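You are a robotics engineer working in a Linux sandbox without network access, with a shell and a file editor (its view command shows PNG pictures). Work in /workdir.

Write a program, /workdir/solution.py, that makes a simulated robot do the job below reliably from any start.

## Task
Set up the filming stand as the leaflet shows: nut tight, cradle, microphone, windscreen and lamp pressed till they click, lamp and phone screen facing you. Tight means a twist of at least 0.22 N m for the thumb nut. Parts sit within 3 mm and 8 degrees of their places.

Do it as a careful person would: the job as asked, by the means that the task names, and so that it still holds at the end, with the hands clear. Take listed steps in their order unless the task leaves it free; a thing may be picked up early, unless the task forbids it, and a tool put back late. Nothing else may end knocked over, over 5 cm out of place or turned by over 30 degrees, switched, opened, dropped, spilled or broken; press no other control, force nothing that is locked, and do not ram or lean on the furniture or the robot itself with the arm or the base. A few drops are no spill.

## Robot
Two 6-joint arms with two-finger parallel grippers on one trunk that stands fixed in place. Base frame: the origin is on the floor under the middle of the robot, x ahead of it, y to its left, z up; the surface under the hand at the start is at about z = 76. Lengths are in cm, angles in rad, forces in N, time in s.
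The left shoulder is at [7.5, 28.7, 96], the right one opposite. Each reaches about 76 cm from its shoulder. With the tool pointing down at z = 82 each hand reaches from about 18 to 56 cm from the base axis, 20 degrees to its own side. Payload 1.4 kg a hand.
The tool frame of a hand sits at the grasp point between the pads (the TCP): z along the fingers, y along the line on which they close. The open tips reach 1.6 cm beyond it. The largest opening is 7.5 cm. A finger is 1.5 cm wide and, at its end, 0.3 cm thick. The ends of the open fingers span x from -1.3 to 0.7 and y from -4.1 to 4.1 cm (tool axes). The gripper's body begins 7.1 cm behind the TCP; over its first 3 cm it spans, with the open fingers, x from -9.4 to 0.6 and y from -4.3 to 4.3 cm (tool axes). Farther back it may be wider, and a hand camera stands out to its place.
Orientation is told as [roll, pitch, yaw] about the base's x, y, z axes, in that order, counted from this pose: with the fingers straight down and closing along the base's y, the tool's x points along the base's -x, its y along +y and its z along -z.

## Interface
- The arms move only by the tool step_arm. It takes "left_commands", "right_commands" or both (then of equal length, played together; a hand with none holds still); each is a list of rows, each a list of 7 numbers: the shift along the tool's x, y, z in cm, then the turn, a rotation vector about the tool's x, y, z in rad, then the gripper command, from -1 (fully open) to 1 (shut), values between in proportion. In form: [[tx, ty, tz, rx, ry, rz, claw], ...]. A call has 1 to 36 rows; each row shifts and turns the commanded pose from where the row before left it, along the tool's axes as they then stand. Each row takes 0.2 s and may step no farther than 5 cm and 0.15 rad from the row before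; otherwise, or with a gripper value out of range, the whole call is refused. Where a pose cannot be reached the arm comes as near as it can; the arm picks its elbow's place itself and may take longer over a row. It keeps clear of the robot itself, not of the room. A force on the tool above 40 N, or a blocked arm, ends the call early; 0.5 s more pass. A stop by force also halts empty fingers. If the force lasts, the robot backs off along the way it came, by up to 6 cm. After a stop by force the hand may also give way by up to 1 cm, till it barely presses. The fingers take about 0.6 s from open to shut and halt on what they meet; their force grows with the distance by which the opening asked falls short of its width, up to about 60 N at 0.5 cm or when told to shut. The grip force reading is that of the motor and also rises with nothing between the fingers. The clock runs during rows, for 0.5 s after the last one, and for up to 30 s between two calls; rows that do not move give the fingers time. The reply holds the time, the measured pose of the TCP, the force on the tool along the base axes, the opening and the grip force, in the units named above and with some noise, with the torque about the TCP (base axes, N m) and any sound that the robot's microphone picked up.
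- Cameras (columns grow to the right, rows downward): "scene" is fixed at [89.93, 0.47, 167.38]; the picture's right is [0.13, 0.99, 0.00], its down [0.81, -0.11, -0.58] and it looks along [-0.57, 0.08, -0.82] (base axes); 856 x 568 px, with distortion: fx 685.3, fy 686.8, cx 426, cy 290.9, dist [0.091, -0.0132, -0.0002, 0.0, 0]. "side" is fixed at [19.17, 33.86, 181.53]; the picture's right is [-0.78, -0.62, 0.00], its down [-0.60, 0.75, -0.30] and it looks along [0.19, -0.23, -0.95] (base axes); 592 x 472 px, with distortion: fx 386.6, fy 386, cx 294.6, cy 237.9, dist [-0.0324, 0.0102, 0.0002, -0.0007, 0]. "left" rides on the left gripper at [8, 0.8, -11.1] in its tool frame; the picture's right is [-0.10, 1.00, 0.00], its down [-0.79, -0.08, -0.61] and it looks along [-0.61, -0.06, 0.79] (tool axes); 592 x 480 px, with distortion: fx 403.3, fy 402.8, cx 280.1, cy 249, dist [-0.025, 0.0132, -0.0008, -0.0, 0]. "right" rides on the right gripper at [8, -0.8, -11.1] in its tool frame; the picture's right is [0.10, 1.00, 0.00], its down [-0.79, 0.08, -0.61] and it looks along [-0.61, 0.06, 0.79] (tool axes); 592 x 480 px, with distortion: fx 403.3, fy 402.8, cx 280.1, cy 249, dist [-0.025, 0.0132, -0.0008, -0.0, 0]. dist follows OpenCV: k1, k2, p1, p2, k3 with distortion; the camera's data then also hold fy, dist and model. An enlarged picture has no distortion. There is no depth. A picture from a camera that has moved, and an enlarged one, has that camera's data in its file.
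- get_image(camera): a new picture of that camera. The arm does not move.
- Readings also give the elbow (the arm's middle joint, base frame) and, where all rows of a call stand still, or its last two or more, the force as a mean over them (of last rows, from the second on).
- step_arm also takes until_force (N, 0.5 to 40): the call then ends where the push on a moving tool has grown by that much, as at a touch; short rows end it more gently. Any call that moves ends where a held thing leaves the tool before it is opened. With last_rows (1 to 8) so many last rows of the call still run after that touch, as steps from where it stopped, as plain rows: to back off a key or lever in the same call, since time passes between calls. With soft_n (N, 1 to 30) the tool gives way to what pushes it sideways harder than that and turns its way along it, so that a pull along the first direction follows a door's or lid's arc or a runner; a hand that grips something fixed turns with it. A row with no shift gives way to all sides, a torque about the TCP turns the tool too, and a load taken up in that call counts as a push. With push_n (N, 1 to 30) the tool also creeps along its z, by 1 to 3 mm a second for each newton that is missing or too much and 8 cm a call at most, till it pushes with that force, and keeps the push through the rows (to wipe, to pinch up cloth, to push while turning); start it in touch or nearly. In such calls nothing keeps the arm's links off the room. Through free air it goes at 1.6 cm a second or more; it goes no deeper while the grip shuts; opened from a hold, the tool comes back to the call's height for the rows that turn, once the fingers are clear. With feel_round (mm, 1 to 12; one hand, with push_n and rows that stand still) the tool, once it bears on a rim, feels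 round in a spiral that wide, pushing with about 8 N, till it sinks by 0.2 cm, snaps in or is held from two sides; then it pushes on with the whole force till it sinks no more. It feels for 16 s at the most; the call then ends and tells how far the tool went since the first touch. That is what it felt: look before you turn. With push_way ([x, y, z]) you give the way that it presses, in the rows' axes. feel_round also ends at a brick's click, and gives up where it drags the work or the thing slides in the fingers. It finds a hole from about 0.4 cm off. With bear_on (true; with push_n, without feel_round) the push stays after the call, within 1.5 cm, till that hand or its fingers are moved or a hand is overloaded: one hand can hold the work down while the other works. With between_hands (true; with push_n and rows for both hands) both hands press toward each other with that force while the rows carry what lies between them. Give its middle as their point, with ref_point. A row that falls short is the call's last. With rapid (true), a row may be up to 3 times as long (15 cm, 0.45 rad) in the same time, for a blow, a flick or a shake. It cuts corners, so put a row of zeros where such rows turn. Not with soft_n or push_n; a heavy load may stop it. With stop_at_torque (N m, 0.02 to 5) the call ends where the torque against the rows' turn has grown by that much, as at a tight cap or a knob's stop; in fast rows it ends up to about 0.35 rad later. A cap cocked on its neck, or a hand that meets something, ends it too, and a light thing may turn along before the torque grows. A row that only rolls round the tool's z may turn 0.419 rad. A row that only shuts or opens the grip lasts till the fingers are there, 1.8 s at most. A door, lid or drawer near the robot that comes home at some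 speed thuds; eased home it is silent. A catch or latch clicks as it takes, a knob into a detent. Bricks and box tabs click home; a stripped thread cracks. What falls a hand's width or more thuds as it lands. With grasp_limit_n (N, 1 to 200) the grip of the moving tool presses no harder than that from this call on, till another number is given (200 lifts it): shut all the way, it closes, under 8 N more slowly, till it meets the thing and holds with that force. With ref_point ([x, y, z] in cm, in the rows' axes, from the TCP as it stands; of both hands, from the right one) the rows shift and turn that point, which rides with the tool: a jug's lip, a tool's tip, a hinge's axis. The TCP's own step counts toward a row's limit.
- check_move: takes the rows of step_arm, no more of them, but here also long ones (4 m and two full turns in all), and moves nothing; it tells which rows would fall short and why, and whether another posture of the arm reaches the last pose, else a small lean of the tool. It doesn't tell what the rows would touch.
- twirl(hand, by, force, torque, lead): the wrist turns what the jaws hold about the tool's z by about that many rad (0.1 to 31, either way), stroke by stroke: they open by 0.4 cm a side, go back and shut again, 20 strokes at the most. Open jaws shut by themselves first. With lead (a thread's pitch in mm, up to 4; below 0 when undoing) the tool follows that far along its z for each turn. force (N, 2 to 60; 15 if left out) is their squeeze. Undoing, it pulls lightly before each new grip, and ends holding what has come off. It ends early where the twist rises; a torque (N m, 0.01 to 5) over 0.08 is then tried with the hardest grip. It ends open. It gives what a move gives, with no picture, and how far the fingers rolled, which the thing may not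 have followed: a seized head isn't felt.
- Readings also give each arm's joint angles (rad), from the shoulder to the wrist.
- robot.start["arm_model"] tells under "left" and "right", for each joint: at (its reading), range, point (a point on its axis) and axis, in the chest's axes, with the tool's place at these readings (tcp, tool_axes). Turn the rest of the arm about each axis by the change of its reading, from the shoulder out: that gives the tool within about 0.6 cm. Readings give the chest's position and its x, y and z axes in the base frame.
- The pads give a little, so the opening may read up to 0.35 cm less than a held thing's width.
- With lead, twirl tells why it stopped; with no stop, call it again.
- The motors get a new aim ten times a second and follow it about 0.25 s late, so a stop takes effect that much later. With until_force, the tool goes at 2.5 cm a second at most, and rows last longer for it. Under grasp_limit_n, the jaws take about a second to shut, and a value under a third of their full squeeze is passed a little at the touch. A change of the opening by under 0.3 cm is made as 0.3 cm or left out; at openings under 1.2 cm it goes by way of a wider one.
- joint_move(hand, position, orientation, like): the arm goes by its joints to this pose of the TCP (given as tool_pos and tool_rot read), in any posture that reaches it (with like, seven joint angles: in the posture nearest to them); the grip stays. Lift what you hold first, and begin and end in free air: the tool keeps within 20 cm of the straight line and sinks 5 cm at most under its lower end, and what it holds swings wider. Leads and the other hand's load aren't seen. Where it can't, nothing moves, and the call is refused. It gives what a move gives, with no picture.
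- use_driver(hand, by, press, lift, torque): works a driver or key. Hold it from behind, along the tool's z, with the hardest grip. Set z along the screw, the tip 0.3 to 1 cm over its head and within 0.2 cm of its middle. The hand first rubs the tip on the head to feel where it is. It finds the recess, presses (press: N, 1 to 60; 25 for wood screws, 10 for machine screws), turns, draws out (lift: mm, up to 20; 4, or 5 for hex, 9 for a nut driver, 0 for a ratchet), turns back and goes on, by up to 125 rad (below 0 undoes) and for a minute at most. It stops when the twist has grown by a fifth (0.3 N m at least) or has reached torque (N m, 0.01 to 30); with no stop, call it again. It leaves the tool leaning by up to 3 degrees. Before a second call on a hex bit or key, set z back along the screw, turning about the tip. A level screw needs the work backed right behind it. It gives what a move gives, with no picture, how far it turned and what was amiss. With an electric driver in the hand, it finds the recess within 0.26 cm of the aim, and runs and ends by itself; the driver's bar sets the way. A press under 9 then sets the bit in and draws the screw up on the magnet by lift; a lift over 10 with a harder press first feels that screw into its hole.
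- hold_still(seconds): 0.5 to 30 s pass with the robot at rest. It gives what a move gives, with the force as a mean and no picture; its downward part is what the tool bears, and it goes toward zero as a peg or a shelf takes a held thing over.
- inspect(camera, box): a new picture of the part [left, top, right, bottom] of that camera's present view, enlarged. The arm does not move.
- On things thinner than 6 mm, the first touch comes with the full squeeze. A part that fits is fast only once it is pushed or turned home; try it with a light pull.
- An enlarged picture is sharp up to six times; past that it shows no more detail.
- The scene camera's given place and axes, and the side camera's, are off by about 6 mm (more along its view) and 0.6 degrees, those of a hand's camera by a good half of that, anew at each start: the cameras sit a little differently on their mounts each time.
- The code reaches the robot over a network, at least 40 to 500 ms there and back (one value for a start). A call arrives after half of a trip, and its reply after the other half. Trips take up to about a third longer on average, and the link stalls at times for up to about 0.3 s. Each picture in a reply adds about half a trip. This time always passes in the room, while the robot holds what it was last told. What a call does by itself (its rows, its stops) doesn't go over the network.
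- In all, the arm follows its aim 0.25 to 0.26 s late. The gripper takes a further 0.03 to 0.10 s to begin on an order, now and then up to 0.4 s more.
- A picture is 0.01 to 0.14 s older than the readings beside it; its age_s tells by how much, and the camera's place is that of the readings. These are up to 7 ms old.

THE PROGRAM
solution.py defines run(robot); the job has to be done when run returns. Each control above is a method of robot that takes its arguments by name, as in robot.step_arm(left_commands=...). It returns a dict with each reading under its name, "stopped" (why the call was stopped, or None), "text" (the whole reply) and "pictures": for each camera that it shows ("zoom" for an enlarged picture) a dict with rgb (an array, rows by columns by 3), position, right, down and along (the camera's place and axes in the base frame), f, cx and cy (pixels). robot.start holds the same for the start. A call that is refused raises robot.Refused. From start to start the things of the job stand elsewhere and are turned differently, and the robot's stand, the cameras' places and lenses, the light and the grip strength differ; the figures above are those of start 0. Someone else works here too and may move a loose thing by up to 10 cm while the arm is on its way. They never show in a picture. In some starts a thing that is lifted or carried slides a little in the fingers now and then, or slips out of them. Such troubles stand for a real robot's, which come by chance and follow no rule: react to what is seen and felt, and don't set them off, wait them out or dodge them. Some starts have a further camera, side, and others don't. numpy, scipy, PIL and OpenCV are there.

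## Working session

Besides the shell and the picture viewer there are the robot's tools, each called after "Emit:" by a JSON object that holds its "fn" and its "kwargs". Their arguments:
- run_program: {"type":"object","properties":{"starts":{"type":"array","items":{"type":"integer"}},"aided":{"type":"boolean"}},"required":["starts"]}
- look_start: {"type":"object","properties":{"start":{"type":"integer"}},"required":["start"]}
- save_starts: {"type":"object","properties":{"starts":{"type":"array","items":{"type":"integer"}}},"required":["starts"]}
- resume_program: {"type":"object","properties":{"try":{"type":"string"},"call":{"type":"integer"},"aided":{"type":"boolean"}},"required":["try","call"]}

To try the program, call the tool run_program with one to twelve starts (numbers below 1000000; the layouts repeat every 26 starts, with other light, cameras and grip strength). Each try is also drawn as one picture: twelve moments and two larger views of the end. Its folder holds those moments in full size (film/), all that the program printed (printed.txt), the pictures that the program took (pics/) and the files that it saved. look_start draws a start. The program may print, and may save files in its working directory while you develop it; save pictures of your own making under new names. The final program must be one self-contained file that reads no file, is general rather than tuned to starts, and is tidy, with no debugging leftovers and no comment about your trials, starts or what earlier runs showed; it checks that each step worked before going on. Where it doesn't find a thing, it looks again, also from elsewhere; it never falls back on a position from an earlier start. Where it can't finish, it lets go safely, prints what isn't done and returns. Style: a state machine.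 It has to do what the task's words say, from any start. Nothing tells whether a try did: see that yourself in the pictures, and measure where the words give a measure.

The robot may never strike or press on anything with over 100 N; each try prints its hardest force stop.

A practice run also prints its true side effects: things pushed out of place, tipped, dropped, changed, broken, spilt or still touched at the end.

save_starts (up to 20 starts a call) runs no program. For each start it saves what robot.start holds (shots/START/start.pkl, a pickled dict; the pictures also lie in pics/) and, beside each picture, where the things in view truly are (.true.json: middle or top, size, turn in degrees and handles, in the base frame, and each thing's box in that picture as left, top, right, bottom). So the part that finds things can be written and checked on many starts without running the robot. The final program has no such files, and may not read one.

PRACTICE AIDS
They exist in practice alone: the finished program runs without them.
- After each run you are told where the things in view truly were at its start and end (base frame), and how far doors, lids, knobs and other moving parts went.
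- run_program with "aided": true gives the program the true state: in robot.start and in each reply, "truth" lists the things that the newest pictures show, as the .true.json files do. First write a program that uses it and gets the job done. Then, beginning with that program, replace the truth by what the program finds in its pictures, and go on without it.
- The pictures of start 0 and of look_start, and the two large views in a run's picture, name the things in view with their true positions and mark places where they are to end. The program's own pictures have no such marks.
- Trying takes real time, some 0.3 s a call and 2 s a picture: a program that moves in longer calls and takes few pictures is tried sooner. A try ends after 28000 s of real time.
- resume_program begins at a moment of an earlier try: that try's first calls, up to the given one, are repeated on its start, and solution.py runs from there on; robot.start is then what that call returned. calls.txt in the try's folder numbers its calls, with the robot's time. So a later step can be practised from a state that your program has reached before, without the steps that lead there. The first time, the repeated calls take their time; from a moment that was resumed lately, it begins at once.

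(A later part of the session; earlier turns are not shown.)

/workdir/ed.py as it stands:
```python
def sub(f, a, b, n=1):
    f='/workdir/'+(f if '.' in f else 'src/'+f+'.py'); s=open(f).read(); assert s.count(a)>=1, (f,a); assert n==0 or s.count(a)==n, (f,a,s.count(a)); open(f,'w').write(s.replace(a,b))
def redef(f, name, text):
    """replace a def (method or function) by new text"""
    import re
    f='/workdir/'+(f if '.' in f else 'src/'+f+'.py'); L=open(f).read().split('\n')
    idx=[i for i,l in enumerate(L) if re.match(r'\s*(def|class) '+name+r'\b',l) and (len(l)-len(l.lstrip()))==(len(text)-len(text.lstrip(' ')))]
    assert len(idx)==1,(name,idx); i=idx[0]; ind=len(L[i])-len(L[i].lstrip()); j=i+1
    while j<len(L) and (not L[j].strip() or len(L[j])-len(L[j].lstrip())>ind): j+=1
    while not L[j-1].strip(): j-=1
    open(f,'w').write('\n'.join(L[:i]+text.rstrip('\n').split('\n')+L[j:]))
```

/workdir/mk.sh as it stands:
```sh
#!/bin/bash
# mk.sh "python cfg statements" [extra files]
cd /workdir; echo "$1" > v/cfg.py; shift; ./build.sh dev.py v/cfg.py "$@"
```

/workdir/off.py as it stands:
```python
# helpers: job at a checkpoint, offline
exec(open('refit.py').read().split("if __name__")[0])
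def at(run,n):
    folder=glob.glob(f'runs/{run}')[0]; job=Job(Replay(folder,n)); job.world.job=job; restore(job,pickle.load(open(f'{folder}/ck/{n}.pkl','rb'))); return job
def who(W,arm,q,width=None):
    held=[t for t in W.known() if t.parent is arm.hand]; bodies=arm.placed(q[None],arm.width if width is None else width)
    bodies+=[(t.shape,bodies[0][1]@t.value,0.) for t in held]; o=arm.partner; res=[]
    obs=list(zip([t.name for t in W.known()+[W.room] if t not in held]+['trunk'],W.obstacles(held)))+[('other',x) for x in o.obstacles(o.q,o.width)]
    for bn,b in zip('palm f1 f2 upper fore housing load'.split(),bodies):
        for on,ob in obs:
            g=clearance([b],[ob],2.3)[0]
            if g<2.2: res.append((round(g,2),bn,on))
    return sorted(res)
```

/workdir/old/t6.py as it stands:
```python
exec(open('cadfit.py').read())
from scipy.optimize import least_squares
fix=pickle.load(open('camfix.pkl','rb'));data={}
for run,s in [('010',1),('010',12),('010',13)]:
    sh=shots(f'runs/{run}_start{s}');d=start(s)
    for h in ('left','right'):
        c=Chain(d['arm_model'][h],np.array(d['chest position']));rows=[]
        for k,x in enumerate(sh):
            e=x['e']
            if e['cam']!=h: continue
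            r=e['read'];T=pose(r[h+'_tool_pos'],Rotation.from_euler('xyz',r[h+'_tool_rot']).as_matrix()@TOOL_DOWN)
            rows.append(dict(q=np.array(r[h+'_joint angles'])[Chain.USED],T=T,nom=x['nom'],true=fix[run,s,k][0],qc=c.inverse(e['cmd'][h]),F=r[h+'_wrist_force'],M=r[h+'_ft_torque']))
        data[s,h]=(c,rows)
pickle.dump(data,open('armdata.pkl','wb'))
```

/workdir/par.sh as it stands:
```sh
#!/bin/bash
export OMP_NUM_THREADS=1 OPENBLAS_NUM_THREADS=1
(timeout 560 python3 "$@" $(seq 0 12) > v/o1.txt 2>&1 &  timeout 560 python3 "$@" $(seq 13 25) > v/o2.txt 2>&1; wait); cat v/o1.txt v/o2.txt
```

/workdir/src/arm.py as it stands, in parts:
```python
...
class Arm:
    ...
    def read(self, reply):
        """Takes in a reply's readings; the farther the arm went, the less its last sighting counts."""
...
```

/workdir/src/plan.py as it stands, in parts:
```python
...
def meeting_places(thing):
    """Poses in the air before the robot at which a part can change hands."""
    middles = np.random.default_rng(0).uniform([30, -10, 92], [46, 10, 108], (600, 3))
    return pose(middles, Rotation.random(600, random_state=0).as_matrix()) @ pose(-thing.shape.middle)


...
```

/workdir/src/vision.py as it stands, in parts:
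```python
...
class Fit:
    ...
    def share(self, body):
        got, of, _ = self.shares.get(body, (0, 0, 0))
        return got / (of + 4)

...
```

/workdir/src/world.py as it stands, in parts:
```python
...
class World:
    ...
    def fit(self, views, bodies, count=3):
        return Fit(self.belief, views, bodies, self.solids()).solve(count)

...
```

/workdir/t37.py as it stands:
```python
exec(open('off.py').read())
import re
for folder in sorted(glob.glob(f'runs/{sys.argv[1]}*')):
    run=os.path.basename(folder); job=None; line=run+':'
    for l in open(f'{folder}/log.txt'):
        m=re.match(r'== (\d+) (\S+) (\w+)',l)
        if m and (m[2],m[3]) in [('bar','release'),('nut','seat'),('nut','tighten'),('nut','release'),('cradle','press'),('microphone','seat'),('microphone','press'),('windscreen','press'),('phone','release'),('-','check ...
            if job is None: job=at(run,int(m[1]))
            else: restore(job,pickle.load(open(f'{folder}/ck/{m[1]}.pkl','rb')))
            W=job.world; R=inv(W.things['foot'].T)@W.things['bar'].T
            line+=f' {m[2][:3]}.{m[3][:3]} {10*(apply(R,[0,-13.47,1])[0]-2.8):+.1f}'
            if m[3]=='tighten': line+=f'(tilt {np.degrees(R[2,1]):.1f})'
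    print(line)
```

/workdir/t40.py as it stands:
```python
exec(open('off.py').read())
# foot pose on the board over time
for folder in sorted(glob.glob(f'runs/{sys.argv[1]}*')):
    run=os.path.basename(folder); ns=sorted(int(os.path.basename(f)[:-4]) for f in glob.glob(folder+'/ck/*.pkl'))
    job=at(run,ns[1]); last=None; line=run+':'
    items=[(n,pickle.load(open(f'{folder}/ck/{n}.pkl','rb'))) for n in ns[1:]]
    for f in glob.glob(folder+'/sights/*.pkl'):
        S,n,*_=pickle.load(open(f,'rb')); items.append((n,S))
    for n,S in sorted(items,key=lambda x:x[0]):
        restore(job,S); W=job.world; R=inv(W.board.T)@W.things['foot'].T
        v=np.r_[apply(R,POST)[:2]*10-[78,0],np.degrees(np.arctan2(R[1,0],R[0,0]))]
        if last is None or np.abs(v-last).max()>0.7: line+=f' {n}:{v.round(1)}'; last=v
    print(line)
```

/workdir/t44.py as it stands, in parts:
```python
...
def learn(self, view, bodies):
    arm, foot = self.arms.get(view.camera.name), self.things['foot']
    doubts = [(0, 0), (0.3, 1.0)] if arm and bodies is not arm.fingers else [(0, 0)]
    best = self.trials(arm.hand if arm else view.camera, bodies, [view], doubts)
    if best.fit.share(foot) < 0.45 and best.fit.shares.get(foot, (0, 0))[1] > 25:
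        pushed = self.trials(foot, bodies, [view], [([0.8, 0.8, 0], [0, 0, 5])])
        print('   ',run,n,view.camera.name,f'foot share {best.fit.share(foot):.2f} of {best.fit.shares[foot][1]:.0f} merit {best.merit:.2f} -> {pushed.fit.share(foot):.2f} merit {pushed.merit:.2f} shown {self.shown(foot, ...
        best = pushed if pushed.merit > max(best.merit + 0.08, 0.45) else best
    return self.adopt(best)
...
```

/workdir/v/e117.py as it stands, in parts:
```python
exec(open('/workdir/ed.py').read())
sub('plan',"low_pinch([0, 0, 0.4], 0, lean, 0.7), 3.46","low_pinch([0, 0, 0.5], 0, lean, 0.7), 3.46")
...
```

```bash
cd /workdir && cat > v/e118.py <<'EOF'
exec(open('/workdir/ed.py').read())
sub('world',"if best.fit.share(foot) < 0.45 and","if best.merit < 0.6 and best.fit.share(foot) < 0.45 and")
sub('plan',"(600, 3))","(2000, 3))")
sub('plan',"Rotation.random(600,","Rotation.random(len(middles),")
EOF
python3 v/e118.py && ./mk.sh pass && ./par.sh t6.py all | cut -c1-200
```

```text
0 [42. 10.] |rem 6 R_L 4s |bar 1 L |nut 1 R |cra 8 R_L53N 4s |mic 6 L33N |win 1 L100N |pho 3 R |lam 4 L30N
1 [42.  5.] |rem 2 R |bar 1 L |nut 1 R |cra 9 R_L58N 6s |mic 8 L_R29N 4s |win 1 L99N |pho 3 R |lam 5 L32N
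2 [42. 10.] |rem 2 R |bar 1 L |nut 2 R |cra 8 R_L53N 4s |mic 2 L44N |win 1 L100N |pho 3 R |lam 4 L30N
3 [42.  0.] |rem 6 R_L 4s |bar 1 R |nut 1 R |cra 8 R_L64N 4s |mic 7 L30N |win 1 L96N |pho 4 R |lam 5 L34N
4 [47. 10.] |rem 2 L |bar 2 L |nut 1 L |cra 15 R_L46N 4s |mic 8 L_L31N 5s |win 1 L90N |pho 4 R |lam 4 L34N
5 [37. 15.] |rem 7 R_L 4s |bar 1 L |nut 1 L |cra 11 R^L95N 6s |mic 8 L_L42N 9s |win 1 L115N |pho 1 L |lam 5 L29N
6 [42. -5.] |rem 3 R |bar 1 R |nut 1 R |cra 11 R_L48N 5s |mic 7 L30N |win 1 L91N |pho 13 R^L 7s |lam 4 R24N
7 [47.  5.] |rem 2 R |bar 2 L |nut 1 L |cra 9 R_L50N 4s |mic 3 L40N |win 1 L88N |pho 13 R^L 6s |lam 4 L36N
8 [42. 15.] |rem 6 L |bar 1 L |nut 2 R |cra 9 R_L47N 5s |mic 3 L55N |win 1 L97N |pho 3 L |lam 4 L33N
9 [47.  5.] |rem 17 R_L |bar 2 L |nut 1 L |cra 8 R_L50N 4s |mic 3 L33N |win 1 L88N |pho 13 R^L 6s |lam 4 L36N
10 [52.  0.] |rem 2 R |bar 11 R^L 5s |nut 2 R |cra 12 R_L37N 4s |mic 3 L33N |win 2 L53N |pho 13 R^L 6s |lam 3 L38N
11 [52.  5.] |rem 2 R |bar 11 R^L 5s |nut 2 L |cra 9 L_L45N 5s |mic 3 L29N |win 2 L53N |pho 13 R^L 6s |lam 3 L35N
12 [42.  5.] |rem 13 R_L 4s |bar 1 L |nut 1 R |cra 9 R_L58N 5s |mic 4 L31N |win 1 L99N |pho 3 R |lam 5 L32N
13 [42. 10.] |rem 2 R |bar 1 L |nut 1 L |cra 9 R_L53N 4s |mic 3 L44N |win 1 L100N |pho 3 R |lam 4 L30N
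14 [52.  0.] |rem 7 R_L 3s |bar 11 R^L 4s |nut 2 R |cra 11 R_L37N 4s |mic 8 L_L31N 5s |win 2 L53N |pho 13 R^L 7s |lam 3 L38N
15 [47.  0.] |rem 13 R_L 3s |bar 2 R |nut 1 R |cra 10 R_L40N 4s |mic 8 L_R33N 4s |win 1 L87N |pho 13 R^L 6s |lam 4 L32N
16 [47. 10.] |rem 2 R |bar 2 L |nut 8 R_L 6s |cra 3 L46N |mic 7 L34N |win 1 L90N |pho 4 R |lam 4 L34N
17 [47. 10.] |rem 6 R_L 4s |bar 2 L SLACK |nut 1001  8s |cra 8 R_L46N 4s |mic 8 L_L31N 6s |win 1 L87N |pho 4 R |lam 4 L33N
18 [37.  0.] |rem 7 R_R 4s |bar 1 R |nut 1 R |cra 10 R^L48N 6s |mic 7 L31N |win 1 L106N |pho 3 R |lam 4 R24N
19 [47. -5.] |rem 3 R |bar 2 R |nut 1 R |cra 12 L^R91N 6s |mic 8 L_R51N 7s |win 2 L56N |pho 13 R^L 6s |lam 4 L45N
20 [42.  0.] |rem 2 L |bar 1 R |nut 1 R |cra 8 R_L64N 4s |mic 8 L_R28N 5s |win 1 L96N |pho 4 R |lam 5 L34N
21 [52.  5.] |rem 6 R_L 4s |bar 11 R^L 5s |nut 2 R |cra 9 R_L45N 4s |mic 4 L37N |win 2 L53N |pho 13 R^L 7s |lam 3 L35N
22 [42. -5.] |rem 2 R |bar 1 R |nut 1 R |cra 10 R_L48N 5s |mic 7 L30N |win 1 L91N |pho 13 R^L 7s |lam 4 R24N
23 [42. -5.] |rem 6 R_L 4s |bar 1 R |nut 1 R |cra 11 R_L47N 4s |mic 3 L29N |win 1 L91N |pho 13 R^L 6s |lam 4 R24N
24 [37.  0.] |rem 4 R |bar 1 R |nut 1 R |cra 10 R^L48N 6s |mic 13 L_R29N 8s |win 1 L106N |pho 3 R |lam 5 R24N
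25 [37. 15.] |rem 2 R |bar 1 L |nut 1 L |cra 10 R^L95N 8s |mic 4 L35N |win 1 L115N |pho 1 L |lam 5 L29N
```

Emit:
{"fn": "run_program", "kwargs": {"starts": [112,115,121,122,123,125,126,129,135,140]}}

```text
start 112: the program ran to its end; ended at 999 s after 478 calls; force stops 0; side effects: none; picture: runs/055_start112/film.png
truly, at the start (base frame, cm): shutter remote middle [34.1, -20.3, 77.5], turned 178.0 degrees; cross bar middle [30.0, 14.0, 78.4], turned -90.0 degrees; pink phone middle [49.5, -17.0, 84.2], turned 0.0 degrees; thumb nut middle [57.5, -7.2, 77.6], turned 165.0 degrees; phone cradle middle [38.7, -12.3, 77.7], turned -173.0 degrees; microphone middle [43.5, 36.9, 77.9], turned -97.0 degrees; foam windscreen middle [27.7, 45.4, 78.9], turned -96.0 degrees; small ring lamp middle [49.0, 45.0, 87.6], turned -90.0 degrees; filming stand work board middle [42.0, 15.0, 78.0], turned -90.0 degrees; filming stand foot middle [47.0, 15.0, 82.6], turned -90.0 degrees; leaflet middle [72.0, 15.0, 89.3], turned -90.0 degrees
truly, at the end (base frame, cm): shutter remote middle [44.2, 15.0, 78.9], turned -89.0 degrees; cross bar middle [49.9, 13.0, 83.4], turned -90.0 degrees; pink phone middle [49.9, 1.5, 91.8], turned -90.0 degrees; thumb nut middle [49.8, 15.0, 84.6], turned 159.0 degrees; phone cradle middle [49.9, 1.5, 85.0], turned -90.0 degrees; microphone middle [49.8, 25.5, 86.6], turned -161.0 degrees; foam windscreen middle [49.8, 25.5, 90.0], turned 177.0 degrees; small ring lamp middle [49.8, 15.0, 95.7], turned -90.0 degrees; dragon t-shirt middle [40.4, -60.4, 80.1], its own corners (two of the hem, then the upper outer ends) [[26.9, -56.0, 76.2], [40.5, -58.6, 76.1], [31.9, -68.0, 76.3], [33.5, -52.6, 76.1]],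 the middle of its top edge [54.4, -61.3, 76.9], 13% lying open; filming stand work board middle [42.0, 15.0, 78.0], turned -90.0 degrees; filming stand foot middle [47.0, 15.0, 82.6], turned -90.0 degrees
The stand is set up.

start 115: the program ran to its end; ended at 1310 s after 672 calls; force stops 0; side effects: none; picture: runs/055_start115/film.png
truly, at the start (base frame, cm): shutter remote middle [41.2, -30.4, 77.5], turned 116.0 degrees; cross bar middle [40.0, 4.0, 78.4], turned -90.0 degrees; pink phone middle [59.5, -27.0, 84.2], turned 0.0 degrees; thumb nut middle [42.9, -13.7, 77.6], turned -57.0 degrees; phone cradle middle [35.1, -16.1, 77.7], turned 103.0 degrees; microphone middle [50.5, 28.9, 77.9], turned -86.0 degrees; foam windscreen middle [37.7, 33.6, 78.9], turned 109.0 degrees; small ring lamp middle [59.0, 35.0, 87.6], turned -90.0 degrees; filming stand work board middle [52.0, 5.0, 78.0], turned -90.0 degrees; filming stand foot middle [57.0, 5.0, 82.6], turned -90.0 degrees
truly, at the end (base frame, cm): shutter remote middle [54.2, 5.0, 78.9], turned -90.0 degrees; cross bar middle [59.7, 3.0, 83.4], turned -92.0 degrees; pink phone middle [59.3, -8.5, 91.9], turned -93.0 degrees; thumb nut middle [59.8, 5.0, 84.6], turned -53.0 degrees; phone cradle middle [59.3, -8.5, 85.1], turned 87.0 degrees; microphone middle [60.2, 15.5, 86.6], turned 162.0 degrees; foam windscreen middle [60.2, 15.5, 90.0], turned 47.0 degrees; small ring lamp middle [59.8, 5.0, 95.7], turned -90.0 degrees
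phone: the fingers are held up
The stand is set up.

start 121: the program ran to its end; ended at 1353 s after 730 calls; force stops 0; side effects: none; picture: runs/055_start121/film.png
truly, at the start (base frame, cm): shutter remote middle [43.0, -27.3, 77.5], turned -1.0 degrees; cross bar middle [35.0, 9.0, 78.4], turned -90.0 degrees; pink phone middle [54.5, -22.0, 84.2], turned 0.0 degrees; thumb nut middle [55.4, -3.6, 77.6], turned -69.0 degrees; phone cradle middle [36.5, -11.3, 77.7], turned -163.0 degrees; microphone middle [49.8, 25.3, 77.9], turned -19.0 degrees; foam windscreen middle [44.5, 37.8, 78.9], turned 47.0 degrees; small ring lamp middle [54.0, 40.0, 87.6], turned -90.0 degrees; filming stand work board middle [47.0, 10.0, 78.0], turned -90.0 degrees; filming stand foot middle [52.0, 10.0, 82.6], turned -90.0 degrees
truly, at the end (base frame, cm): shutter remote middle [49.2, 10.0, 78.9], turned -90.0 degrees; cross bar middle [54.8, 8.0, 83.4], turned -90.0 degrees; pink phone middle [54.8, -3.6, 91.9], turned -91.0 degrees; thumb nut middle [54.8, 10.0, 84.6], turned -39.0 degrees; phone cradle middle [54.9, -3.5, 85.1], turned 89.0 degrees; microphone middle [54.7, 20.5, 86.6], turned 168.0 degrees; foam windscreen middle [54.7, 20.5, 90.0], turned 105.0 degrees; small ring lamp middle [54.8, 10.0, 95.7], turned -89.0 degrees; dragon t-shirt middle [45.4, -65.4, 80.1], its own corners (two of the hem, then the upper outer ends) [[31.9, -61.0, 76.2], [45.5, -63.6, 76.1], [36.9, -73.0, 76.3], [38.5, -57.6, 76.1]], the middle of its top edge [59.4, -66.3, 76.9], 13% lying open
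cradle: it lies the other way round
The stand is set up.

start 122: the program ran to its end; ended at 1213 s after 648 calls; force stops 0; side effects: none; picture: runs/055_start122/film.png
truly, at the start (base frame, cm): shutter remote middle [47.9, -39.3, 77.5], turned 81.0 degrees; cross bar middle [25.0, -1.0, 78.4], turned -90.0 degrees; pink phone middle [44.5, -32.0, 84.2], turned 0.0 degrees; thumb nut middle [32.2, -13.0, 77.6], turned 107.0 degrees; phone cradle middle [26.5, -24.6, 77.7], turned 176.0 degrees; microphone middle [39.4, 23.1, 77.9], turned -73.0 degrees; foam windscreen middle [32.9, 27.1, 78.9], turned -124.0 degrees; small ring lamp middle [44.0, 30.0, 87.6], turned -90.0 degrees; filming stand work board middle [37.0, 0.0, 78.0], turned -90.0 degrees; filming stand foot middle [42.0, 0.0, 82.6], turned -90.0 degrees; leaflet middle [67.0, 0.0, 89.3], turned -90.0 degrees
truly, at the end (base frame, cm): shutter remote middle [39.2, -0.1, 78.9], turned -90.0 degrees; cross bar middle [44.8, -2.0, 83.4], turned -89.0 degrees; pink phone middle [44.7, -13.5, 91.9], turned -90.0 degrees; thumb nut middle [44.8, 0.0, 84.6], turned 39.0 degrees; phone cradle middle [44.9, -13.5, 85.1], turned 90.0 degrees; microphone middle [44.7, 10.5, 86.6], turned 151.0 degrees; foam windscreen middle [44.7, 10.5, 90.0], turned -166.0 degrees; small ring lamp middle [44.8, 0.0, 95.7], turned -90.0 degrees
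truly, parts that move: laptop lid turns from 0 (shut) to 125 (open) degrees: 110.1 at the start, 110.1 to 110.1 on the way, 110.1 at the end
remote: something is in its way
remote: stopped in row 23 (right hand): the held thing left the tool; the commanded pose is now the measured one
remote: the fingers missed it
remote: the fingers missed it
remote: the fingers missed it
remote: it does not show where it was
The stand is set up.

start 123: the program ran to its end; ended at 1724 s after 896 calls; force stops 0; side effects: none; picture: runs/055_start123/film.png
truly, at the start (base frame, cm): shutter remote middle [45.9, -38.0, 77.5], turned -96.0 degrees; cross bar middle [35.0, -6.0, 78.4], turned -90.0 degrees; pink phone middle [54.5, -37.0, 84.2], turned 0.0 degrees; thumb nut middle [30.5, -30.4, 77.6], turned 128.0 degrees; phone cradle middle [50.3, -23.4, 77.7], turned -71.0 degrees; microphone middle [47.4, 15.8, 78.1], turned 31.0 degrees; foam windscreen middle [35.5, 27.0, 78.9], turned -173.0 degrees; small ring lamp middle [54.0, 25.0, 87.6], turned -90.0 degrees; filming stand work board middle [47.0, -5.0, 78.0], turned -90.0 degrees; filming stand foot middle [52.0, -5.0, 82.6], turned -90.0 degrees
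truly, at the end (base frame, cm): shutter remote middle [49.0, -5.1, 78.9], turned -91.0 degrees; cross bar middle [54.6, -7.2, 83.4], turned -90.0 degrees; pink phone middle [54.4, -18.8, 91.9], turned -91.0 degrees; thumb nut middle [54.6, -5.2, 84.6], turned 91.0 degrees; phone cradle middle [54.5, -18.7, 85.1], turned 89.0 degrees; microphone middle [54.7, 5.3, 86.6], turned -174.0 degrees; foam windscreen middle [54.7, 5.3, 90.0], turned -166.0 degrees; small ring lamp middle [54.6, -5.2, 95.7], turned -91.0 degrees
cradle: stopped in row 5 (left hand): the held thing left the tool; the commanded pose is now the measured one
cradle: it did not click
phone: it did not stay in its place
The stand is set up.

start 125: the program ran to its end; ended at 1760 s after 892 calls; force stops 0; side effects: none; picture: runs/055_start125/film.png
truly, at the start (base frame, cm): shutter remote middle [44.6, -32.9, 77.5], turned -21.0 degrees; cross bar middle [40.0, 4.0, 78.4], turned -90.0 degrees; pink phone middle [59.5, -27.0, 84.2], turned 0.0 degrees; thumb nut middle [56.9, -36.2, 77.6], turned -137.0 degrees; phone cradle middle [43.9, -16.5, 77.7], turned -99.0 degrees; microphone middle [50.8, 31.1, 77.9], turned -179.0 degrees; foam windscreen middle [40.7, 31.9, 78.9], turned -52.0 degrees; small ring lamp middle [59.0, 35.0, 87.6], turned -90.0 degrees; filming stand work board middle [52.0, 5.0, 78.0], turned -90.0 degrees; filming stand foot middle [57.0, 5.0, 82.6], turned -90.0 degrees
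truly, at the end (base frame, cm): shutter remote middle [54.2, 5.0, 78.9], turned -90.0 degrees; cross bar middle [59.8, 3.0, 83.4], turned -90.0 degrees; pink phone middle [59.6, -8.6, 91.9], turned -92.0 degrees; thumb nut middle [59.8, 5.0, 84.6], turned -116.0 degrees; phone cradle middle [59.7, -8.5, 85.1], turned 89.0 degrees; microphone middle [59.8, 15.5, 86.6], turned -165.0 degrees; foam windscreen middle [59.8, 15.5, 90.0], turned -156.0 degrees; small ring lamp middle [59.8, 5.0, 95.7], turned -90.0 degrees
cradle: it does not show where it was
phone: the looks do not agree on where it is
phone: the fingers are held up
The stand is set up.

start 126: the program ran to its end; ended at 1149 s after 612 calls; force stops 0; side effects: none; picture: runs/055_start126/film.png
truly, at the start (base frame, cm): shutter remote middle [37.3, -39.4, 77.5], turned -131.0 degrees; cross bar middle [30.0, -6.0, 78.4], turned -90.0 degrees; pink phone middle [49.5, -37.0, 84.2], turned 0.0 degrees; thumb nut middle [53.3, -26.2, 77.6], turned -19.0 degrees; phone cradle middle [30.3, -24.6, 77.7], turned -16.0 degrees; microphone middle [46.3, 12.4, 77.9], turned 127.0 degrees; foam windscreen middle [34.1, 27.1, 78.9], turned -147.0 degrees; small ring lamp middle [49.0, 25.0, 87.6], turned -90.0 degrees; filming stand work board middle [42.0, -5.0, 78.0], turned -90.0 degrees; filming stand foot middle [47.0, -5.0, 82.6], turned -90.0 degrees
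truly, at the end (base frame, cm): shutter remote middle [44.2, -5.0, 78.9], turned -90.0 degrees; cross bar middle [49.8, -7.0, 83.4], turned -90.0 degrees; pink phone middle [49.9, -18.6, 91.8], turned -90.0 degrees; thumb nut middle [49.8, -5.0, 84.6], turned 33.0 degrees; phone cradle middle [49.9, -18.5, 85.0], turned 90.0 degrees; microphone middle [49.8, 5.5, 86.6], turned -95.0 degrees; foam windscreen middle [49.8, 5.5, 90.0], turned 127.0 degrees; small ring lamp middle [49.8, -5.0, 95.7], turned -91.0 degrees
cradle: stopped in row 6 (right hand): the held thing left the tool; the commanded pose is now the measured one
The stand is set up.

start 129: the program ran to its end; ended at 991 s after 534 calls; force stops 0; side effects: none; picture: runs/055_start129/film.png
truly, at the start (base frame, cm): shutter remote middle [34.0, -17.5, 77.5], turned -176.0 degrees; cross bar middle [25.0, 14.0, 78.4], turned -90.0 degrees; pink phone middle [44.5, -17.0, 84.2], turned 0.0 degrees; thumb nut middle [40.2, -9.9, 77.6], turned 127.0 degrees; phone cradle middle [28.8, -7.2, 77.7], turned -110.0 degrees; microphone middle [39.5, 36.7, 77.9], turned -139.0 degrees; foam windscreen middle [26.5, 40.5, 78.9], turned 174.0 degrees; small ring lamp middle [44.0, 45.0, 87.6], turned -90.0 degrees; filming stand work board middle [37.0, 15.0, 78.0], turned -90.0 degrees; filming stand foot middle [42.0, 15.0, 82.6], turned -90.0 degrees; leaflet middle [67.0, 15.0, 89.3], turned -90.0 degrees
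truly, at the end (base frame, cm): shutter remote middle [39.2, 15.0, 78.9], turned -90.0 degrees; cross bar middle [44.8, 13.0, 83.4], turned -90.0 degrees; pink phone middle [44.8, 1.5, 91.9], turned -90.0 degrees; thumb nut middle [44.8, 15.0, 84.6], turned 143.0 degrees; phone cradle middle [44.9, 1.5, 85.1], turned 90.0 degrees; microphone middle [44.8, 25.5, 86.6], turned -145.0 degrees; foam windscreen middle [44.8, 25.5, 90.0], turned 74.0 degrees; small ring lamp middle [44.8, 15.0, 95.7], turned -90.0 degrees; dragon t-shirt middle [35.4, -60.4, 80.1], its own corners (two of the hem, then the upper outer ends) [[21.9, -56.0, 76.2], [35.5, -58.6, 76.1], [26.9, -68.0, 76.3], [28.5, -52.6, 76.1]], the middle of its top edge [49.4, -61.3, 76.9], 13% lying open; filming stand work board middle [37.0, 15.0, 78.0], turned -90.0 degrees; filming stand foot middle [42.0, 15.0, 82.6], turned -90.0 degrees
nut: it does not show where it was
The stand is set up.

start 135: the program ran to its end; ended at 1080 s after 548 calls; force stops 0; side effects: none; picture: runs/055_start135/film.png
truly, at the start (base frame, cm): shutter remote middle [45.3, -23.3, 77.5], turned 42.0 degrees; cross bar middle [25.0, 14.0, 78.4], turned -90.0 degrees; pink phone middle [44.5, -17.0, 84.2], turned 0.0 degrees; thumb nut middle [22.9, -19.4, 77.6], turned -106.0 degrees; phone cradle middle [39.8, -9.1, 77.7], turned 60.0 degrees; microphone middle [37.4, 31.6, 77.9], turned 27.0 degrees; foam windscreen middle [33.1, 40.3, 78.9], turned 150.0 degrees; small ring lamp middle [44.0, 45.0, 87.6], turned -90.0 degrees; filming stand work board middle [37.0, 15.0, 78.0], turned -90.0 degrees; filming stand foot middle [42.0, 15.0, 82.6], turned -90.0 degrees; leaflet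 middle [67.0, 15.0, 89.3], turned -90.0 degrees
truly, at the end (base frame, cm): shutter remote middle [39.2, 15.0, 78.9], turned -90.0 degrees; cross bar middle [44.8, 13.0, 83.4], turned -90.0 degrees; pink phone middle [44.9, 1.5, 91.9], turned -90.0 degrees; thumb nut middle [44.8, 15.0, 84.6], turned -22.0 degrees; phone cradle middle [44.9, 1.5, 85.1], turned 90.0 degrees; microphone middle [44.8, 25.5, 86.6], turned -138.0 degrees; foam windscreen middle [44.8, 25.5, 90.0], turned 155.0 degrees; small ring lamp middle [44.8, 15.0, 95.7], turned -89.0 degrees; dragon t-shirt middle [35.5, -60.4, 80.1], its own corners (two of the hem, then the upper outer ends) [[21.9, -56.0, 76.2], [35.5, -58.6, 76.1], [26.9, -68.0, 76.3], [28.5, -52.6, 76.1]], the middle of its top edge [49.4, -61.3, 76.9], 13% lying open; filming stand work board middle [37.0, 15.0, 78.0], turned -90.0 degrees; filming stand foot middle [42.0, 15.0, 82.6], turned -90.0 degrees
The stand is set up.

start 140: the program ran to its end; ended at 1379 s after 736 calls; force stops 0; side effects: none; picture: runs/055_start140/film.png
truly, at the start (base frame, cm): shutter remote middle [50.3, -37.6, 77.5], turned -171.0 degrees; cross bar middle [40.0, -1.0, 78.4], turned -90.0 degrees; pink phone middle [59.5, -32.0, 84.2], turned 0.0 degrees; thumb nut middle [40.6, -22.4, 77.6], turned -38.0 degrees; phone cradle middle [53.7, -24.9, 77.7], turned 103.0 degrees; microphone middle [42.1, 19.6, 77.9], turned -175.0 degrees; foam windscreen middle [45.4, 32.3, 78.9], turned 119.0 degrees; small ring lamp middle [59.0, 30.0, 87.6], turned -90.0 degrees; filming stand work board middle [52.0, 0.0, 78.0], turned -90.0 degrees; filming stand foot middle [57.0, 0.0, 82.6], turned -90.0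 degrees; dragon t-shirt middle [50.4, -75.4, 80.1], its own corners (two of the hem, then the upper outer ends) [[36.9, -71.0, 76.2], [50.5, -73.6, 76.1], [41.9, -83.0, 76.3], [43.5, -67.6, 76.1]], the middle of its top edge [64.4, -76.3, 76.9], 13% lying open
truly, at the end (base frame, cm): shutter remote middle [54.2, -0.1, 78.9], turned -90.0 degrees; cross bar middle [59.8, -2.0, 83.4], turned -90.0 degrees; pink phone middle [60.0, -13.5, 91.8], turned -91.0 degrees; thumb nut middle [59.8, 0.0, 84.6], turned 9.0 degrees; phone cradle middle [59.9, -13.5, 85.0], turned 89.0 degrees; microphone middle [59.7, 10.5, 86.6], turned -109.0 degrees; foam windscreen middle [59.7, 10.5, 90.0], turned 136.0 degrees; small ring lamp middle [59.8, 0.0, 95.7], turned -90.0 degrees
phone: the fingers are held up
The stand is set up.
```

```bash
cd /workdir; for s in 115 140; do awk '/== [0-9]+ phone plan/{p=1} p' runs/055_start$s/log.txt | cut -c1-190 | sed -e 's/ real .*//' | head -24; echo; done
```

```text
== 532 phone plan clock 1020
  route R0.8[-0.   0.4 12.4] [ 58.3 -27.6  88.9] h-1 l29 > [27.2 -7.9 95.3] h62 l58 ^ L7.2[-0.7  0.   4.8] [33.1 -4.3 92.1] h-125 l32 > [57.9 -9.1 88.9] h-3 l90 cost 12.9
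== 532 phone pick clock 1020
  537 see phone 0.62 vinf [right:0.57 scene:0.63] togrip [  -2.6   -1.3 -107.4]mm [-0.1  1.7  0.4]
  539 settle False in 2 err [-0.4 -0.2 -4.1] 0.5deg margin 0.63
  540 see phone 0.62 vinf [right:0.49] togrip [  1.8   0.1 -59.9]mm [0.3 0.3 0. ]
  541 settle True in 1 err [-1.6 -0.4  0.7] 0.3deg margin 0.60
  542 see phone 0.71 vinf [right:0.45] togrip [ 1.3  2.7 -2. ]mm [-0.2 -0.   0.1]
  543 settle True in 1 err [-0.2 -0.4 -0.1] 0.3deg margin 0.60
  544 grip right 0.0 40 -> 0.78 34.1
    545 push rows 3 F [-2.3 -0.8 -1.5] M [ 0.01  0.02 -0.04] w 0.78 off [   9.4 -185.1  -75. ]
  548 see phone 0.68 vinf [right:0.39 scene:0.40] inhand 
== 548 phone plan clock 1059
  route R0.8[-0.   0.2 12.5] [ 58.7 -27.6  93.7] h-1 l30 > [27.  -7.9 95.4] h62 l58 ^ L7.2[-0.7  0.   4.8] [33.1 -4.3 92.1] h-125 l32 > [57.9 -9.1 88.9] h-3 l90 cost 12.4
== 548 phone hand_over clock 1059
  554 see phone 0.71 vinf [left:0.60 right:0.65] inhand [0.3 1.1 0.5]mm [ 0.  -0.2 -0.3]
== 555 phone plan clock 1087
  route R0.8[ 0.   0.1 12.4] [27.3 -8.3 95.2] h61 l59 > [27.  -7.8 95.3] h62 l58 ^ L7.2[-0.7  0.   4.8] [33.1 -4.3 92.1] h-125 l32 > [57.9 -9.1 88.9] h-3 l90 cost 12.4
== 555 phone hand_over clock 1087
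  561 see phone 0.71 vinf [left:0.61 right:0.65] inhand [ 0.  -0.1  0. ]mm [-0.   0.   0.1]
  563 settle False in 2 err [-0.7 -0.3 -2.3] 0.3deg margin 0.17
  565 see phone 0.72 vinf [left:0.63 right:0.63] inhand [0.1 0.1 0.1]mm [-0.  -0.1 -0.1]
  569 settle False in 4 err [-0.5 -0.6 -1.7] 0.9deg margin 0.16
  571 settle True in 2 err [ 0.1 -0.8  0.4] 0.6deg margin 0.20

== 593 phone plan clock 1095
  route R0.8[-0.   0.4 12.4] [ 59.9 -32.1  88.7] h-0 l30 > [27.2 -7.9 95.3] h62 l58 ^ L7.2[-0.7  0.   4.8] [33.1 -4.3 92.1] h-125 l32 > [ 60.  -13.6  88.8] h-0 l90 cost 12.8
== 593 phone pick clock 1095
  598 see phone 0.63 vinf [right:0.64 scene:0.64] togrip [  -7.    -7.2 -103.5]mm [-2.2  0.9 -4.4]
  600 settle False in 2 err [-1.3  0.2 -4.1] 0.5deg margin 0.58
  601 see phone 0.63 vinf [right:0.58] togrip [  1.2   4.9 -59.9]mm [2.6 0.2 4.9]
  603 settle True in 2 err [ 0.6 -0.7 -1.4] 0.2deg margin 0.53
  604 see phone 0.79 vinf [right:0.52] togrip [0.9 1.9 0.8]mm [ 0.3  0.2 -0.3]
  607 settle True in 3 err [ 0.3  0.2 -0.4] 0.9deg margin 0.53
  608 grip right 0.0 40 -> 0.79 43.7
    609 push rows 3 F [-2.6 -0.4 -2.5] M [ 0.01 -0.01  0.02] w 0.79 off [  -3.7 -184.8  -75.6]
  612 see phone 0.71 vinf [right:0.47 scene:0.51] inhand 
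== 612 phone plan clock 1137
  route R0.8[ 0.   0.4 12.3] [ 59.7 -32.   92.7] h-1 l29 > [27.2 -7.9 95.3] h62 l58 ^ L7.2[-0.7  0.   4.8] [33.1 -4.3 92.1] h-125 l32 > [ 60.  -13.6  88.8] h-0 l90 cost 12.3
== 612 phone hand_over clock 1137
  618 see phone 0.66 vinf [left:0.70 right:0.70] inhand [-0.1  1.6  0.5]mm [0.5 0.1 0.1]
  619 settle True in 1 err [-0.5 -0.6  0.5] 0.7deg margin 0.19
  620 see phone 0.77 vinf [left:0.73] inhand [ 1.3 -0.7  0.1]mm [-0.2 -0.6  0. ]
  623 settle True in 3 err [-0.5 -0.  -0.9] 0.4deg margin 0.21
  625 settle False in 2 err [ 0.3 -0.7  2.6] 0.3deg margin 0.23
  !! SETBACK the fingers are held up
== 625 phone recover clock 1173
  626 grip right 0.0 40 -> 0.79 44.1
  631 see phone 0.70 vinf [right:0.69 left:0.72 side:0.68] inhand [ 1.2 -0.6 -0.1]mm [-0.1  0.4  3.4]
```

```bash
cd /workdir && python3 t37.py 055 | sed -e 's/(tilt [-0-9.]*)//g'; python3 t37.py 054 | sed -e 's/(tilt [-0-9.]*)//g'; python3 t40.py 055
```

```text
055_start112: bar.rel -0.2 nut.sea +1.0 nut.tig +1.2 nut.rel +0.0 nut.tig +2.6 nut.rel -0.0 cra.pre +0.1 mic.sea +0.5 mic.pre +0.6 win.pre +0.8 pho.rel +0.9 -.che +1.0
055_start115: bar.rel +0.1 nut.sea +1.8 nut.tig +1.5 nut.rel +0.0 nut.tig -1.3 nut.rel +0.0 nut.tig -2.5 nut.rel -0.0 cra.pre -5.5 mic.sea -5.2 mic.pre -5.3 win.pre -4.8 pho.rel -4.3 -.che -4.4
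055_start121: bar.rel +0.2 nut.sea +1.1 nut.tig +1.2 nut.rel -0.0 nut.tig -1.0 nut.rel -0.0 nut.tig +1.3 nut.rel -0.0 cra.pre +0.8 mic.sea +1.1 mic.pre +0.8 win.pre +0.5 pho.rel +0.5 -.che +0.9
055_start122: bar.rel -0.1 nut.sea +1.2 nut.tig +1.3 nut.rel +0.0 nut.tig +1.6 nut.rel -0.0 cra.pre +0.5 mic.sea +1.2 mic.pre +0.9 win.pre +0.7 pho.rel +1.3 -.che +1.6
055_start123: bar.rel -0.4 nut.sea +1.4 nut.tig +1.2 nut.rel +0.0 nut.tig -0.9 nut.rel -0.0 nut.tig +1.5 nut.rel -0.0 cra.pre +0.9 cra.pre +1.3 mic.sea +1.2 mic.pre +1.1 win.pre +1.8 pho.rel +2.6 pho.rel +1.7 -.che +1.5
055_start125: bar.rel +1.2 nut.sea -4.7 nut.tig -4.7 nut.rel +0.0 nut.tig -1.0 nut.rel -0.0 nut.tig +1.3 nut.rel -0.0 cra.pre -0.8 mic.sea -0.5 mic.pre -0.1 win.pre -0.4 pho.rel -0.4 pho.rel +0.0 -.che +0.1
055_start126: bar.rel -0.4 nut.sea +1.2 nut.tig +1.3 nut.rel +0.0 nut.tig +0.4 nut.rel -0.0 nut.tig +2.0 nut.rel +0.0 cra.pre +0.3 mic.sea -0.7 mic.pre +0.3 win.pre +0.3 pho.rel +0.1 -.che +0.5
055_start129: bar.rel +0.6 nut.sea +0.5 nut.tig +0.4 nut.rel -0.0 nut.tig +1.7 nut.rel +0.0 cra.pre +0.4 mic.sea +0.7 mic.pre +0.1 win.pre +0.4 pho.rel +0.6 -.che +1.1
055_start135: bar.rel +1.0 nut.sea +0.9 nut.tig +1.1 nut.rel -0.0 nut.tig +2.3 nut.rel -0.0 cra.pre +0.3 mic.sea +0.4 mic.pre +0.4 win.pre +0.5 pho.rel +1.0 -.che +0.5
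055_start140: bar.rel +0.7 nut.sea +0.6 nut.tig +1.2 nut.rel -0.0 nut.tig -0.9 nut.rel -0.0 nut.tig +1.1 nut.rel -0.0 cra.pre -0.1 mic.sea +0.5 mic.pre +0.7 win.pre +0.5 pho.rel +0.8 -.che +1.0
054_start111: bar.rel +0.6 nut.sea -1.3 nut.tig -0.7 nut.rel +0.0 nut.tig +1.7 nut.rel +0.0 nut.tig +1.8 nut.rel +0.0 cra.pre -0.0 mic.sea +0.1 mic.pre +0.1 win.pre +0.4 pho.rel +0.5 -.che -0.3
054_start112: bar.rel -0.7 nut.sea +0.8 nut.tig +0.7 nut.rel -0.0 nut.tig +2.7 nut.rel -0.0 nut.tig +1.8 nut.tig +9.0 nut.rel -0.0 cra.pre +7.4 mic.sea +7.7 mic.pre +8.0 win.pre +7.8 pho.rel +7.7 -.che +8.3
054_start113: bar.rel +0.2 nut.sea +1.1 nut.tig +0.9 nut.rel -0.0 nut.tig +1.7 nut.rel -0.0 cra.pre +0.9 mic.sea +0.7 mic.pre +1.9 win.pre +2.0 pho.rel +1.2 -.che -0.2
054_start114: bar.rel +0.7 nut.sea +1.5 nut.tig +1.6 nut.rel +0.0 nut.tig +1.6 nut.rel +0.0 cra.pre +1.3 mic.sea +1.8 mic.pre +3.2 win.pre +3.0 pho.rel +3.1 -.che +3.2
054_start115: bar.rel -0.0 nut.sea +1.8 nut.tig +1.4 nut.rel -0.0 nut.tig -1.7 nut.rel -0.0 nut.tig +1.9 nut.rel -0.0 cra.pre +1.6 mic.sea +0.1 mic.pre -0.4 win.pre +0.3
054_start116: bar.rel +0.7 nut.sea +1.3 nut.tig +1.5 nut.rel +0.0 nut.tig +1.9 nut.rel +0.0 cra.pre +0.7 mic.sea +0.5 mic.pre +0.9 win.pre +1.1 pho.rel +1.4 -.che +1.4
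054_start117: bar.rel +1.0 nut.sea +1.2 nut.tig +1.2 nut.rel -0.0 nut.tig +1.8 nut.rel -0.0 cra.pre +0.1 mic.sea +0.7 mic.pre +1.3 win.pre +1.3 pho.rel +1.5 -.che +1.6
054_start118: bar.rel -0.2 nut.sea +0.8 nut.tig +0.7 nut.rel +0.0 nut.tig +1.8 nut.rel -0.0 cra.pre +0.2 mic.sea -0.2 mic.pre -1.1 win.pre +0.4 pho.rel -0.3 -.che +0.3
054_start119: bar.rel +0.3 nut.sea +4.1 nut.tig +3.9 nut.rel -0.0 nut.tig +1.8 nut.rel -0.0 cra.pre +2.1 mic.sea +2.0 mic.pre +2.1 win.pre +2.0 pho.rel +2.3 -.che +2.3
054_start120: bar.rel +0.3 nut.sea +1.5 nut.tig +1.2 nut.rel -0.0 nut.tig +1.6 nut.rel -0.0 cra.pre +0.7 mic.sea +0.6 mic.pre +1.3 win.pre +1.4 pho.rel +1.4 -.che +1.7
055_start112: 6:[-0.1  0.1 -0.1] 374:[ 0.6 -0.2 -0. ] 449:[ 0.2  0.5 -0.1]
055_start115: 9:[ 0.4 -0.9  0.2] 28:[0.2 0.  0. ] 627:[ 0.2 -0.7 -0.4] 642:[-0.3  0.1 -0.2]
055_start121: 6:[ 0.3 -0.4  0. ] 119:[-6.6  5.5 -0. ] 129:[ 0.4 -0.2  0. ] 325:[0.1 0.6 0. ] 534:[ 0.3 -0.1 -0.1] 698:[ 0.   0.7 -0.1]
055_start122: 9:[ 0.2 -0.3 -0.1] 163:[0.  0.5 0.1]
055_start123: 9:[ 0.1 -0.  -0. ] 625:[-1.5 -0.8 -1.1] 690:[-1.5 -1.7 -1.2] 867:[-1.6 -0.9 -1.1]
055_start125: 9:[-0.  -0.3 -0. ] 44:[0.2 0.4 0. ] 116:[ 0.4 -0.4  0.1] 859:[-0.1  0.5 -0.1]
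055_start126: 9:[ 0.4 -0.   0.1]
055_start129: 9:[ 0.1  0.1 -0.1] 58:[2.  1.1 0.2] 64:[-0.   0.6  0.2]
055_start135: 6:[-0.1  0.5 -0.2]
055_start140: 9:[ 0.1 -0.  -0. ]
```

```bash
cd /workdir && for r in runs/055*; do echo -n "${r#runs/055_start}: "; grep -E "skew|nut tighten" $r/log.txt | awk '/tighten/{printf "T "; next} {printf "%s%s ", (NF>4?"*":""), $3}'; echo; done; awk '/nut square/{p=1} /cradle plan/{p=0} p' runs/055_start115/log.txt | cut -c1-130 | sed -e 's/ real .*//' -e 's/ off .*//' | head -64
```

```text
112: T *-1.20 -1.16 -1.15 -0.81 -0.61 -0.10 -0.08 +0.06 +0.23 +0.43 +0.77 T *-0.03 
115: T *-3.08 -3.14 -3.30 -1.84 -1.73 -1.80 -1.70 -1.56 -1.41 -1.52 -1.36 -1.07 -0.75 -0.54 T *-1.13 -1.25 -1.10 -2.32 -2.31 -2.34 -2.30 -2.33 -2.28 -2.05 -1.91 -1.69 -1.35 -1.09 T 
121: T *-3.81 -3.84 -3.85 -2.22 -2.06 -1.91 -1.72 -1.58 -1.38 -1.21 -0.97 -0.82 -0.57 -0.40 T *-0.96 -1.06 -1.08 -0.56 -0.30 -0.08 +0.10 +0.25 +0.43 +0.66 T 
122: T *-3.04 -3.06 -3.07 -1.75 -1.30 -0.85 -0.59 -0.22 +0.07 +0.32 +0.50 +0.56 T *+0.13 
123: T *-4.03 -3.91 -3.95 -2.14 -1.92 -1.85 -1.69 -1.60 -1.43 -1.24 -1.11 -0.93 -0.68 -0.44 T *-1.28 -1.15 -1.22 -0.86 -0.40 -0.14 +0.37 +0.62 T 
125: T *-4.06 -4.22 -4.28 -2.20 -1.96 -1.78 -1.61 -1.45 -1.19 -1.01 -0.91 -0.76 -0.57 -0.34 T *-1.31 -1.38 -1.41 -1.04 -0.76 -0.54 -0.30 +0.61 T 
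126: T *-3.90 -3.82 -3.83 -2.13 -1.93 -1.80 -1.56 -1.36 -1.09 -0.90 -0.71 -0.47 -0.16 +0.16 T *-0.79 -0.75 -0.72 -0.52 -0.10 +0.12 +0.48 +0.80 T 
129: T *-2.31 -2.26 -2.28 -0.81 -0.64 -0.38 -0.24 +0.01 +0.17 +0.42 +0.56 T *+0.04 
135: T *-1.41 -1.42 -1.43 -0.72 -0.61 -0.25 +0.05 +0.21 +0.52 T *-0.06 
140: T *-3.85 -3.79 -3.85 -1.81 -1.66 -1.53 -1.34 -1.23 -1.11 -0.99 -0.85 -0.66 -0.42 -0.28 T *-1.17 -1.17 -1.22 -0.66 -0.45 -0.15 +0.09 +0.33 +0.56 T 
== 266 nut square clock 577
  271 skew -3.08 ['left', 'right', 'scene', 'side']
  275 skew -3.14 ['right']
  277 settle False in 2 err [-2.6 -0.5 -4.4] 0.7deg margin 0.27
  278 skew -3.30 ['right']
  280 settle True in 2 err [-0.3 -0.2 -0.4] 0.2deg margin 0.24
  281 grip right 0.0 15 -> 3.0 15.9
    282 push rows 2 F [-2.7  1.2 -0.3] M [-0.09  0.17 -0.22] w 3.0
  283 skew -1.84 ['right']
    284 push rows 2 F [-0.1 -0.5  0.9] M [-0.05  0.22 -0.22] w 3.0
  285 skew -1.73 ['right']
    286 push rows 2 F [0.8 0.  1.2] M [-0.09  0.32 -0.19] w 3.0
  287 skew -1.80 ['right']
    288 push rows 2 F [ 0.9 -0.2  2.2] M [-0.21  0.29 -0.07] w 3.0
  289 skew -1.70 ['right']
    290 push rows 2 F [-2.2  0.6  0.5] M [-0.01  0.23 -0.09] w 3.0
  291 skew -1.56 ['right']
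    292 push rows 2 F [-0.4  0.6 -0.2] M [ 0.03  0.28 -0.05] w 3.0
  293 skew -1.41 ['right']
    294 push rows 2 F [-0.2 -0.7  1. ] M [-0.07  0.39  0.  ] w 3.0
  295 skew -1.52 ['right']
    296 push rows 2 F [-1.5 -0.8  3. ] M [-0.15  0.38 -0.06] w 3.0
  297 skew -1.36 ['right']
    298 push rows 2 F [-0.7 -0.1  2.7] M [-0.1   0.45  0.04] w 3.0
  299 skew -1.07 ['right']
    300 push rows 2 F [-3.2 -1.3  2.5] M [-0.09  0.41  0.09] w 3.0
  301 skew -0.75 ['right']
    302 push rows 2 F [-2.6 -1.8  2.1] M [-0.1   0.44  0.15] w 3.0
  303 skew -0.54 ['right']
    304 push rows 1 F [-1.1 -2.5  6.4] M [-0.2   0.05  0.03] w 3.0
== 306 nut tighten clock 632
  312 see nut 0.71 [left:0.77 scene:0.72] toseat [-0.  -0.  -0.1]mm [-0.5 -0.6 -0.4] sd [0.36 0.46 0.29]
  313 settle True in 1 err [-1.5 -1.1  0.3] 0.3deg margin 0.90
  314 see nut 0.76 [left:0.68] toseat [ 0.  -0.1 -0.1]mm [-0.4 -0.4 -0.5] sd [0.4  0.41 0.27]
  316 settle True in 2 err [ 0.6 -0.2  0.1] 0.2deg margin 0.80
  317 see nut 0.66 [left:0.69] toseat [-0.1 -0.  -0.1]mm [-0.3 -0.2  0.2] sd [0.4  0.37 0.25]
  319 settle True in 2 err [ 0.4 -0.9 -0.6] 0.5deg margin 0.80
  319 settle True in 0 err [ 0.5 -0.8 -0.7] 0.5deg margin 0.80
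  320 grip left 0.0 45 -> 3.33 40.9
    321 push rows 2 F [-2.3  0.8  0.8] M [-0.02  0.01  0.16] w 3.33
    322 push rows 2 F [-2.4  0.6 -0.5] M [0.02 0.07 0.28] w 3.33
    323 push rows 2 F [-1.6  1.2 -0.1] M [-0.02  0.06  0.4 ] w 3.33
    324 push rows 2 F [-2.3  0.9  1.4] M [ 0.   -0.01  0.44] w 3.33
    325 push rows 1 F [-1.4  0.9  0.4] M [-0.13 -0.03  0.07] w 3.33
== 325 nut release clock 668
  329 see nut 0.71 [left:0.81 scene:0.75] toseat [-0.   0.1 -0. ]mm [-0.3 -0.5 -0. ] sd [0.31 0.39 0.31]
== 329 nut square clock 671
  334 skew -1.13 ['left', 'right', 'scene', 'side']
  338 skew -1.25 ['right']
  340 settle False in 2 err [-0.9 -1.4 -1.6] 1.1deg margin 0.02
  341 skew -1.10 ['right']
  343 settle False in 2 err [-4.7 -0.5 -8.3] 2.1deg margin 0.06
  344 grip right 0.0 15 -> 3.0 14.0
    345 push rows 2 F [ 1.   2.5 -1.8] M [-0.1   0.09 -0.25] w 3.0
  346 skew -2.32 ['right']
    347 push rows 2 F [1.2 0.2 2.4] M [-0.11  0.09 -0.25] w 3.0
  348 skew -2.31 ['right']
    349 push rows 2 F [ 1.1  0.1 -0.1] M [-0.01  0.14 -0.25] w 3.0
  350 skew -2.34 ['right']
    351 push rows 2 F [0.7 0.6 1.1] M [-0.02  0.14 -0.18] w 3.0
  352 skew -2.30 ['right']
    353 push rows 2 F [0.  0.4 1.6] M [-0.03  0.2  -0.18] w 3.0
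  354 skew -2.33 ['right']
    355 push rows 2 F [-0.3  0.2  2.2] M [-0.05  0.14 -0.2 ] w 3.0
```

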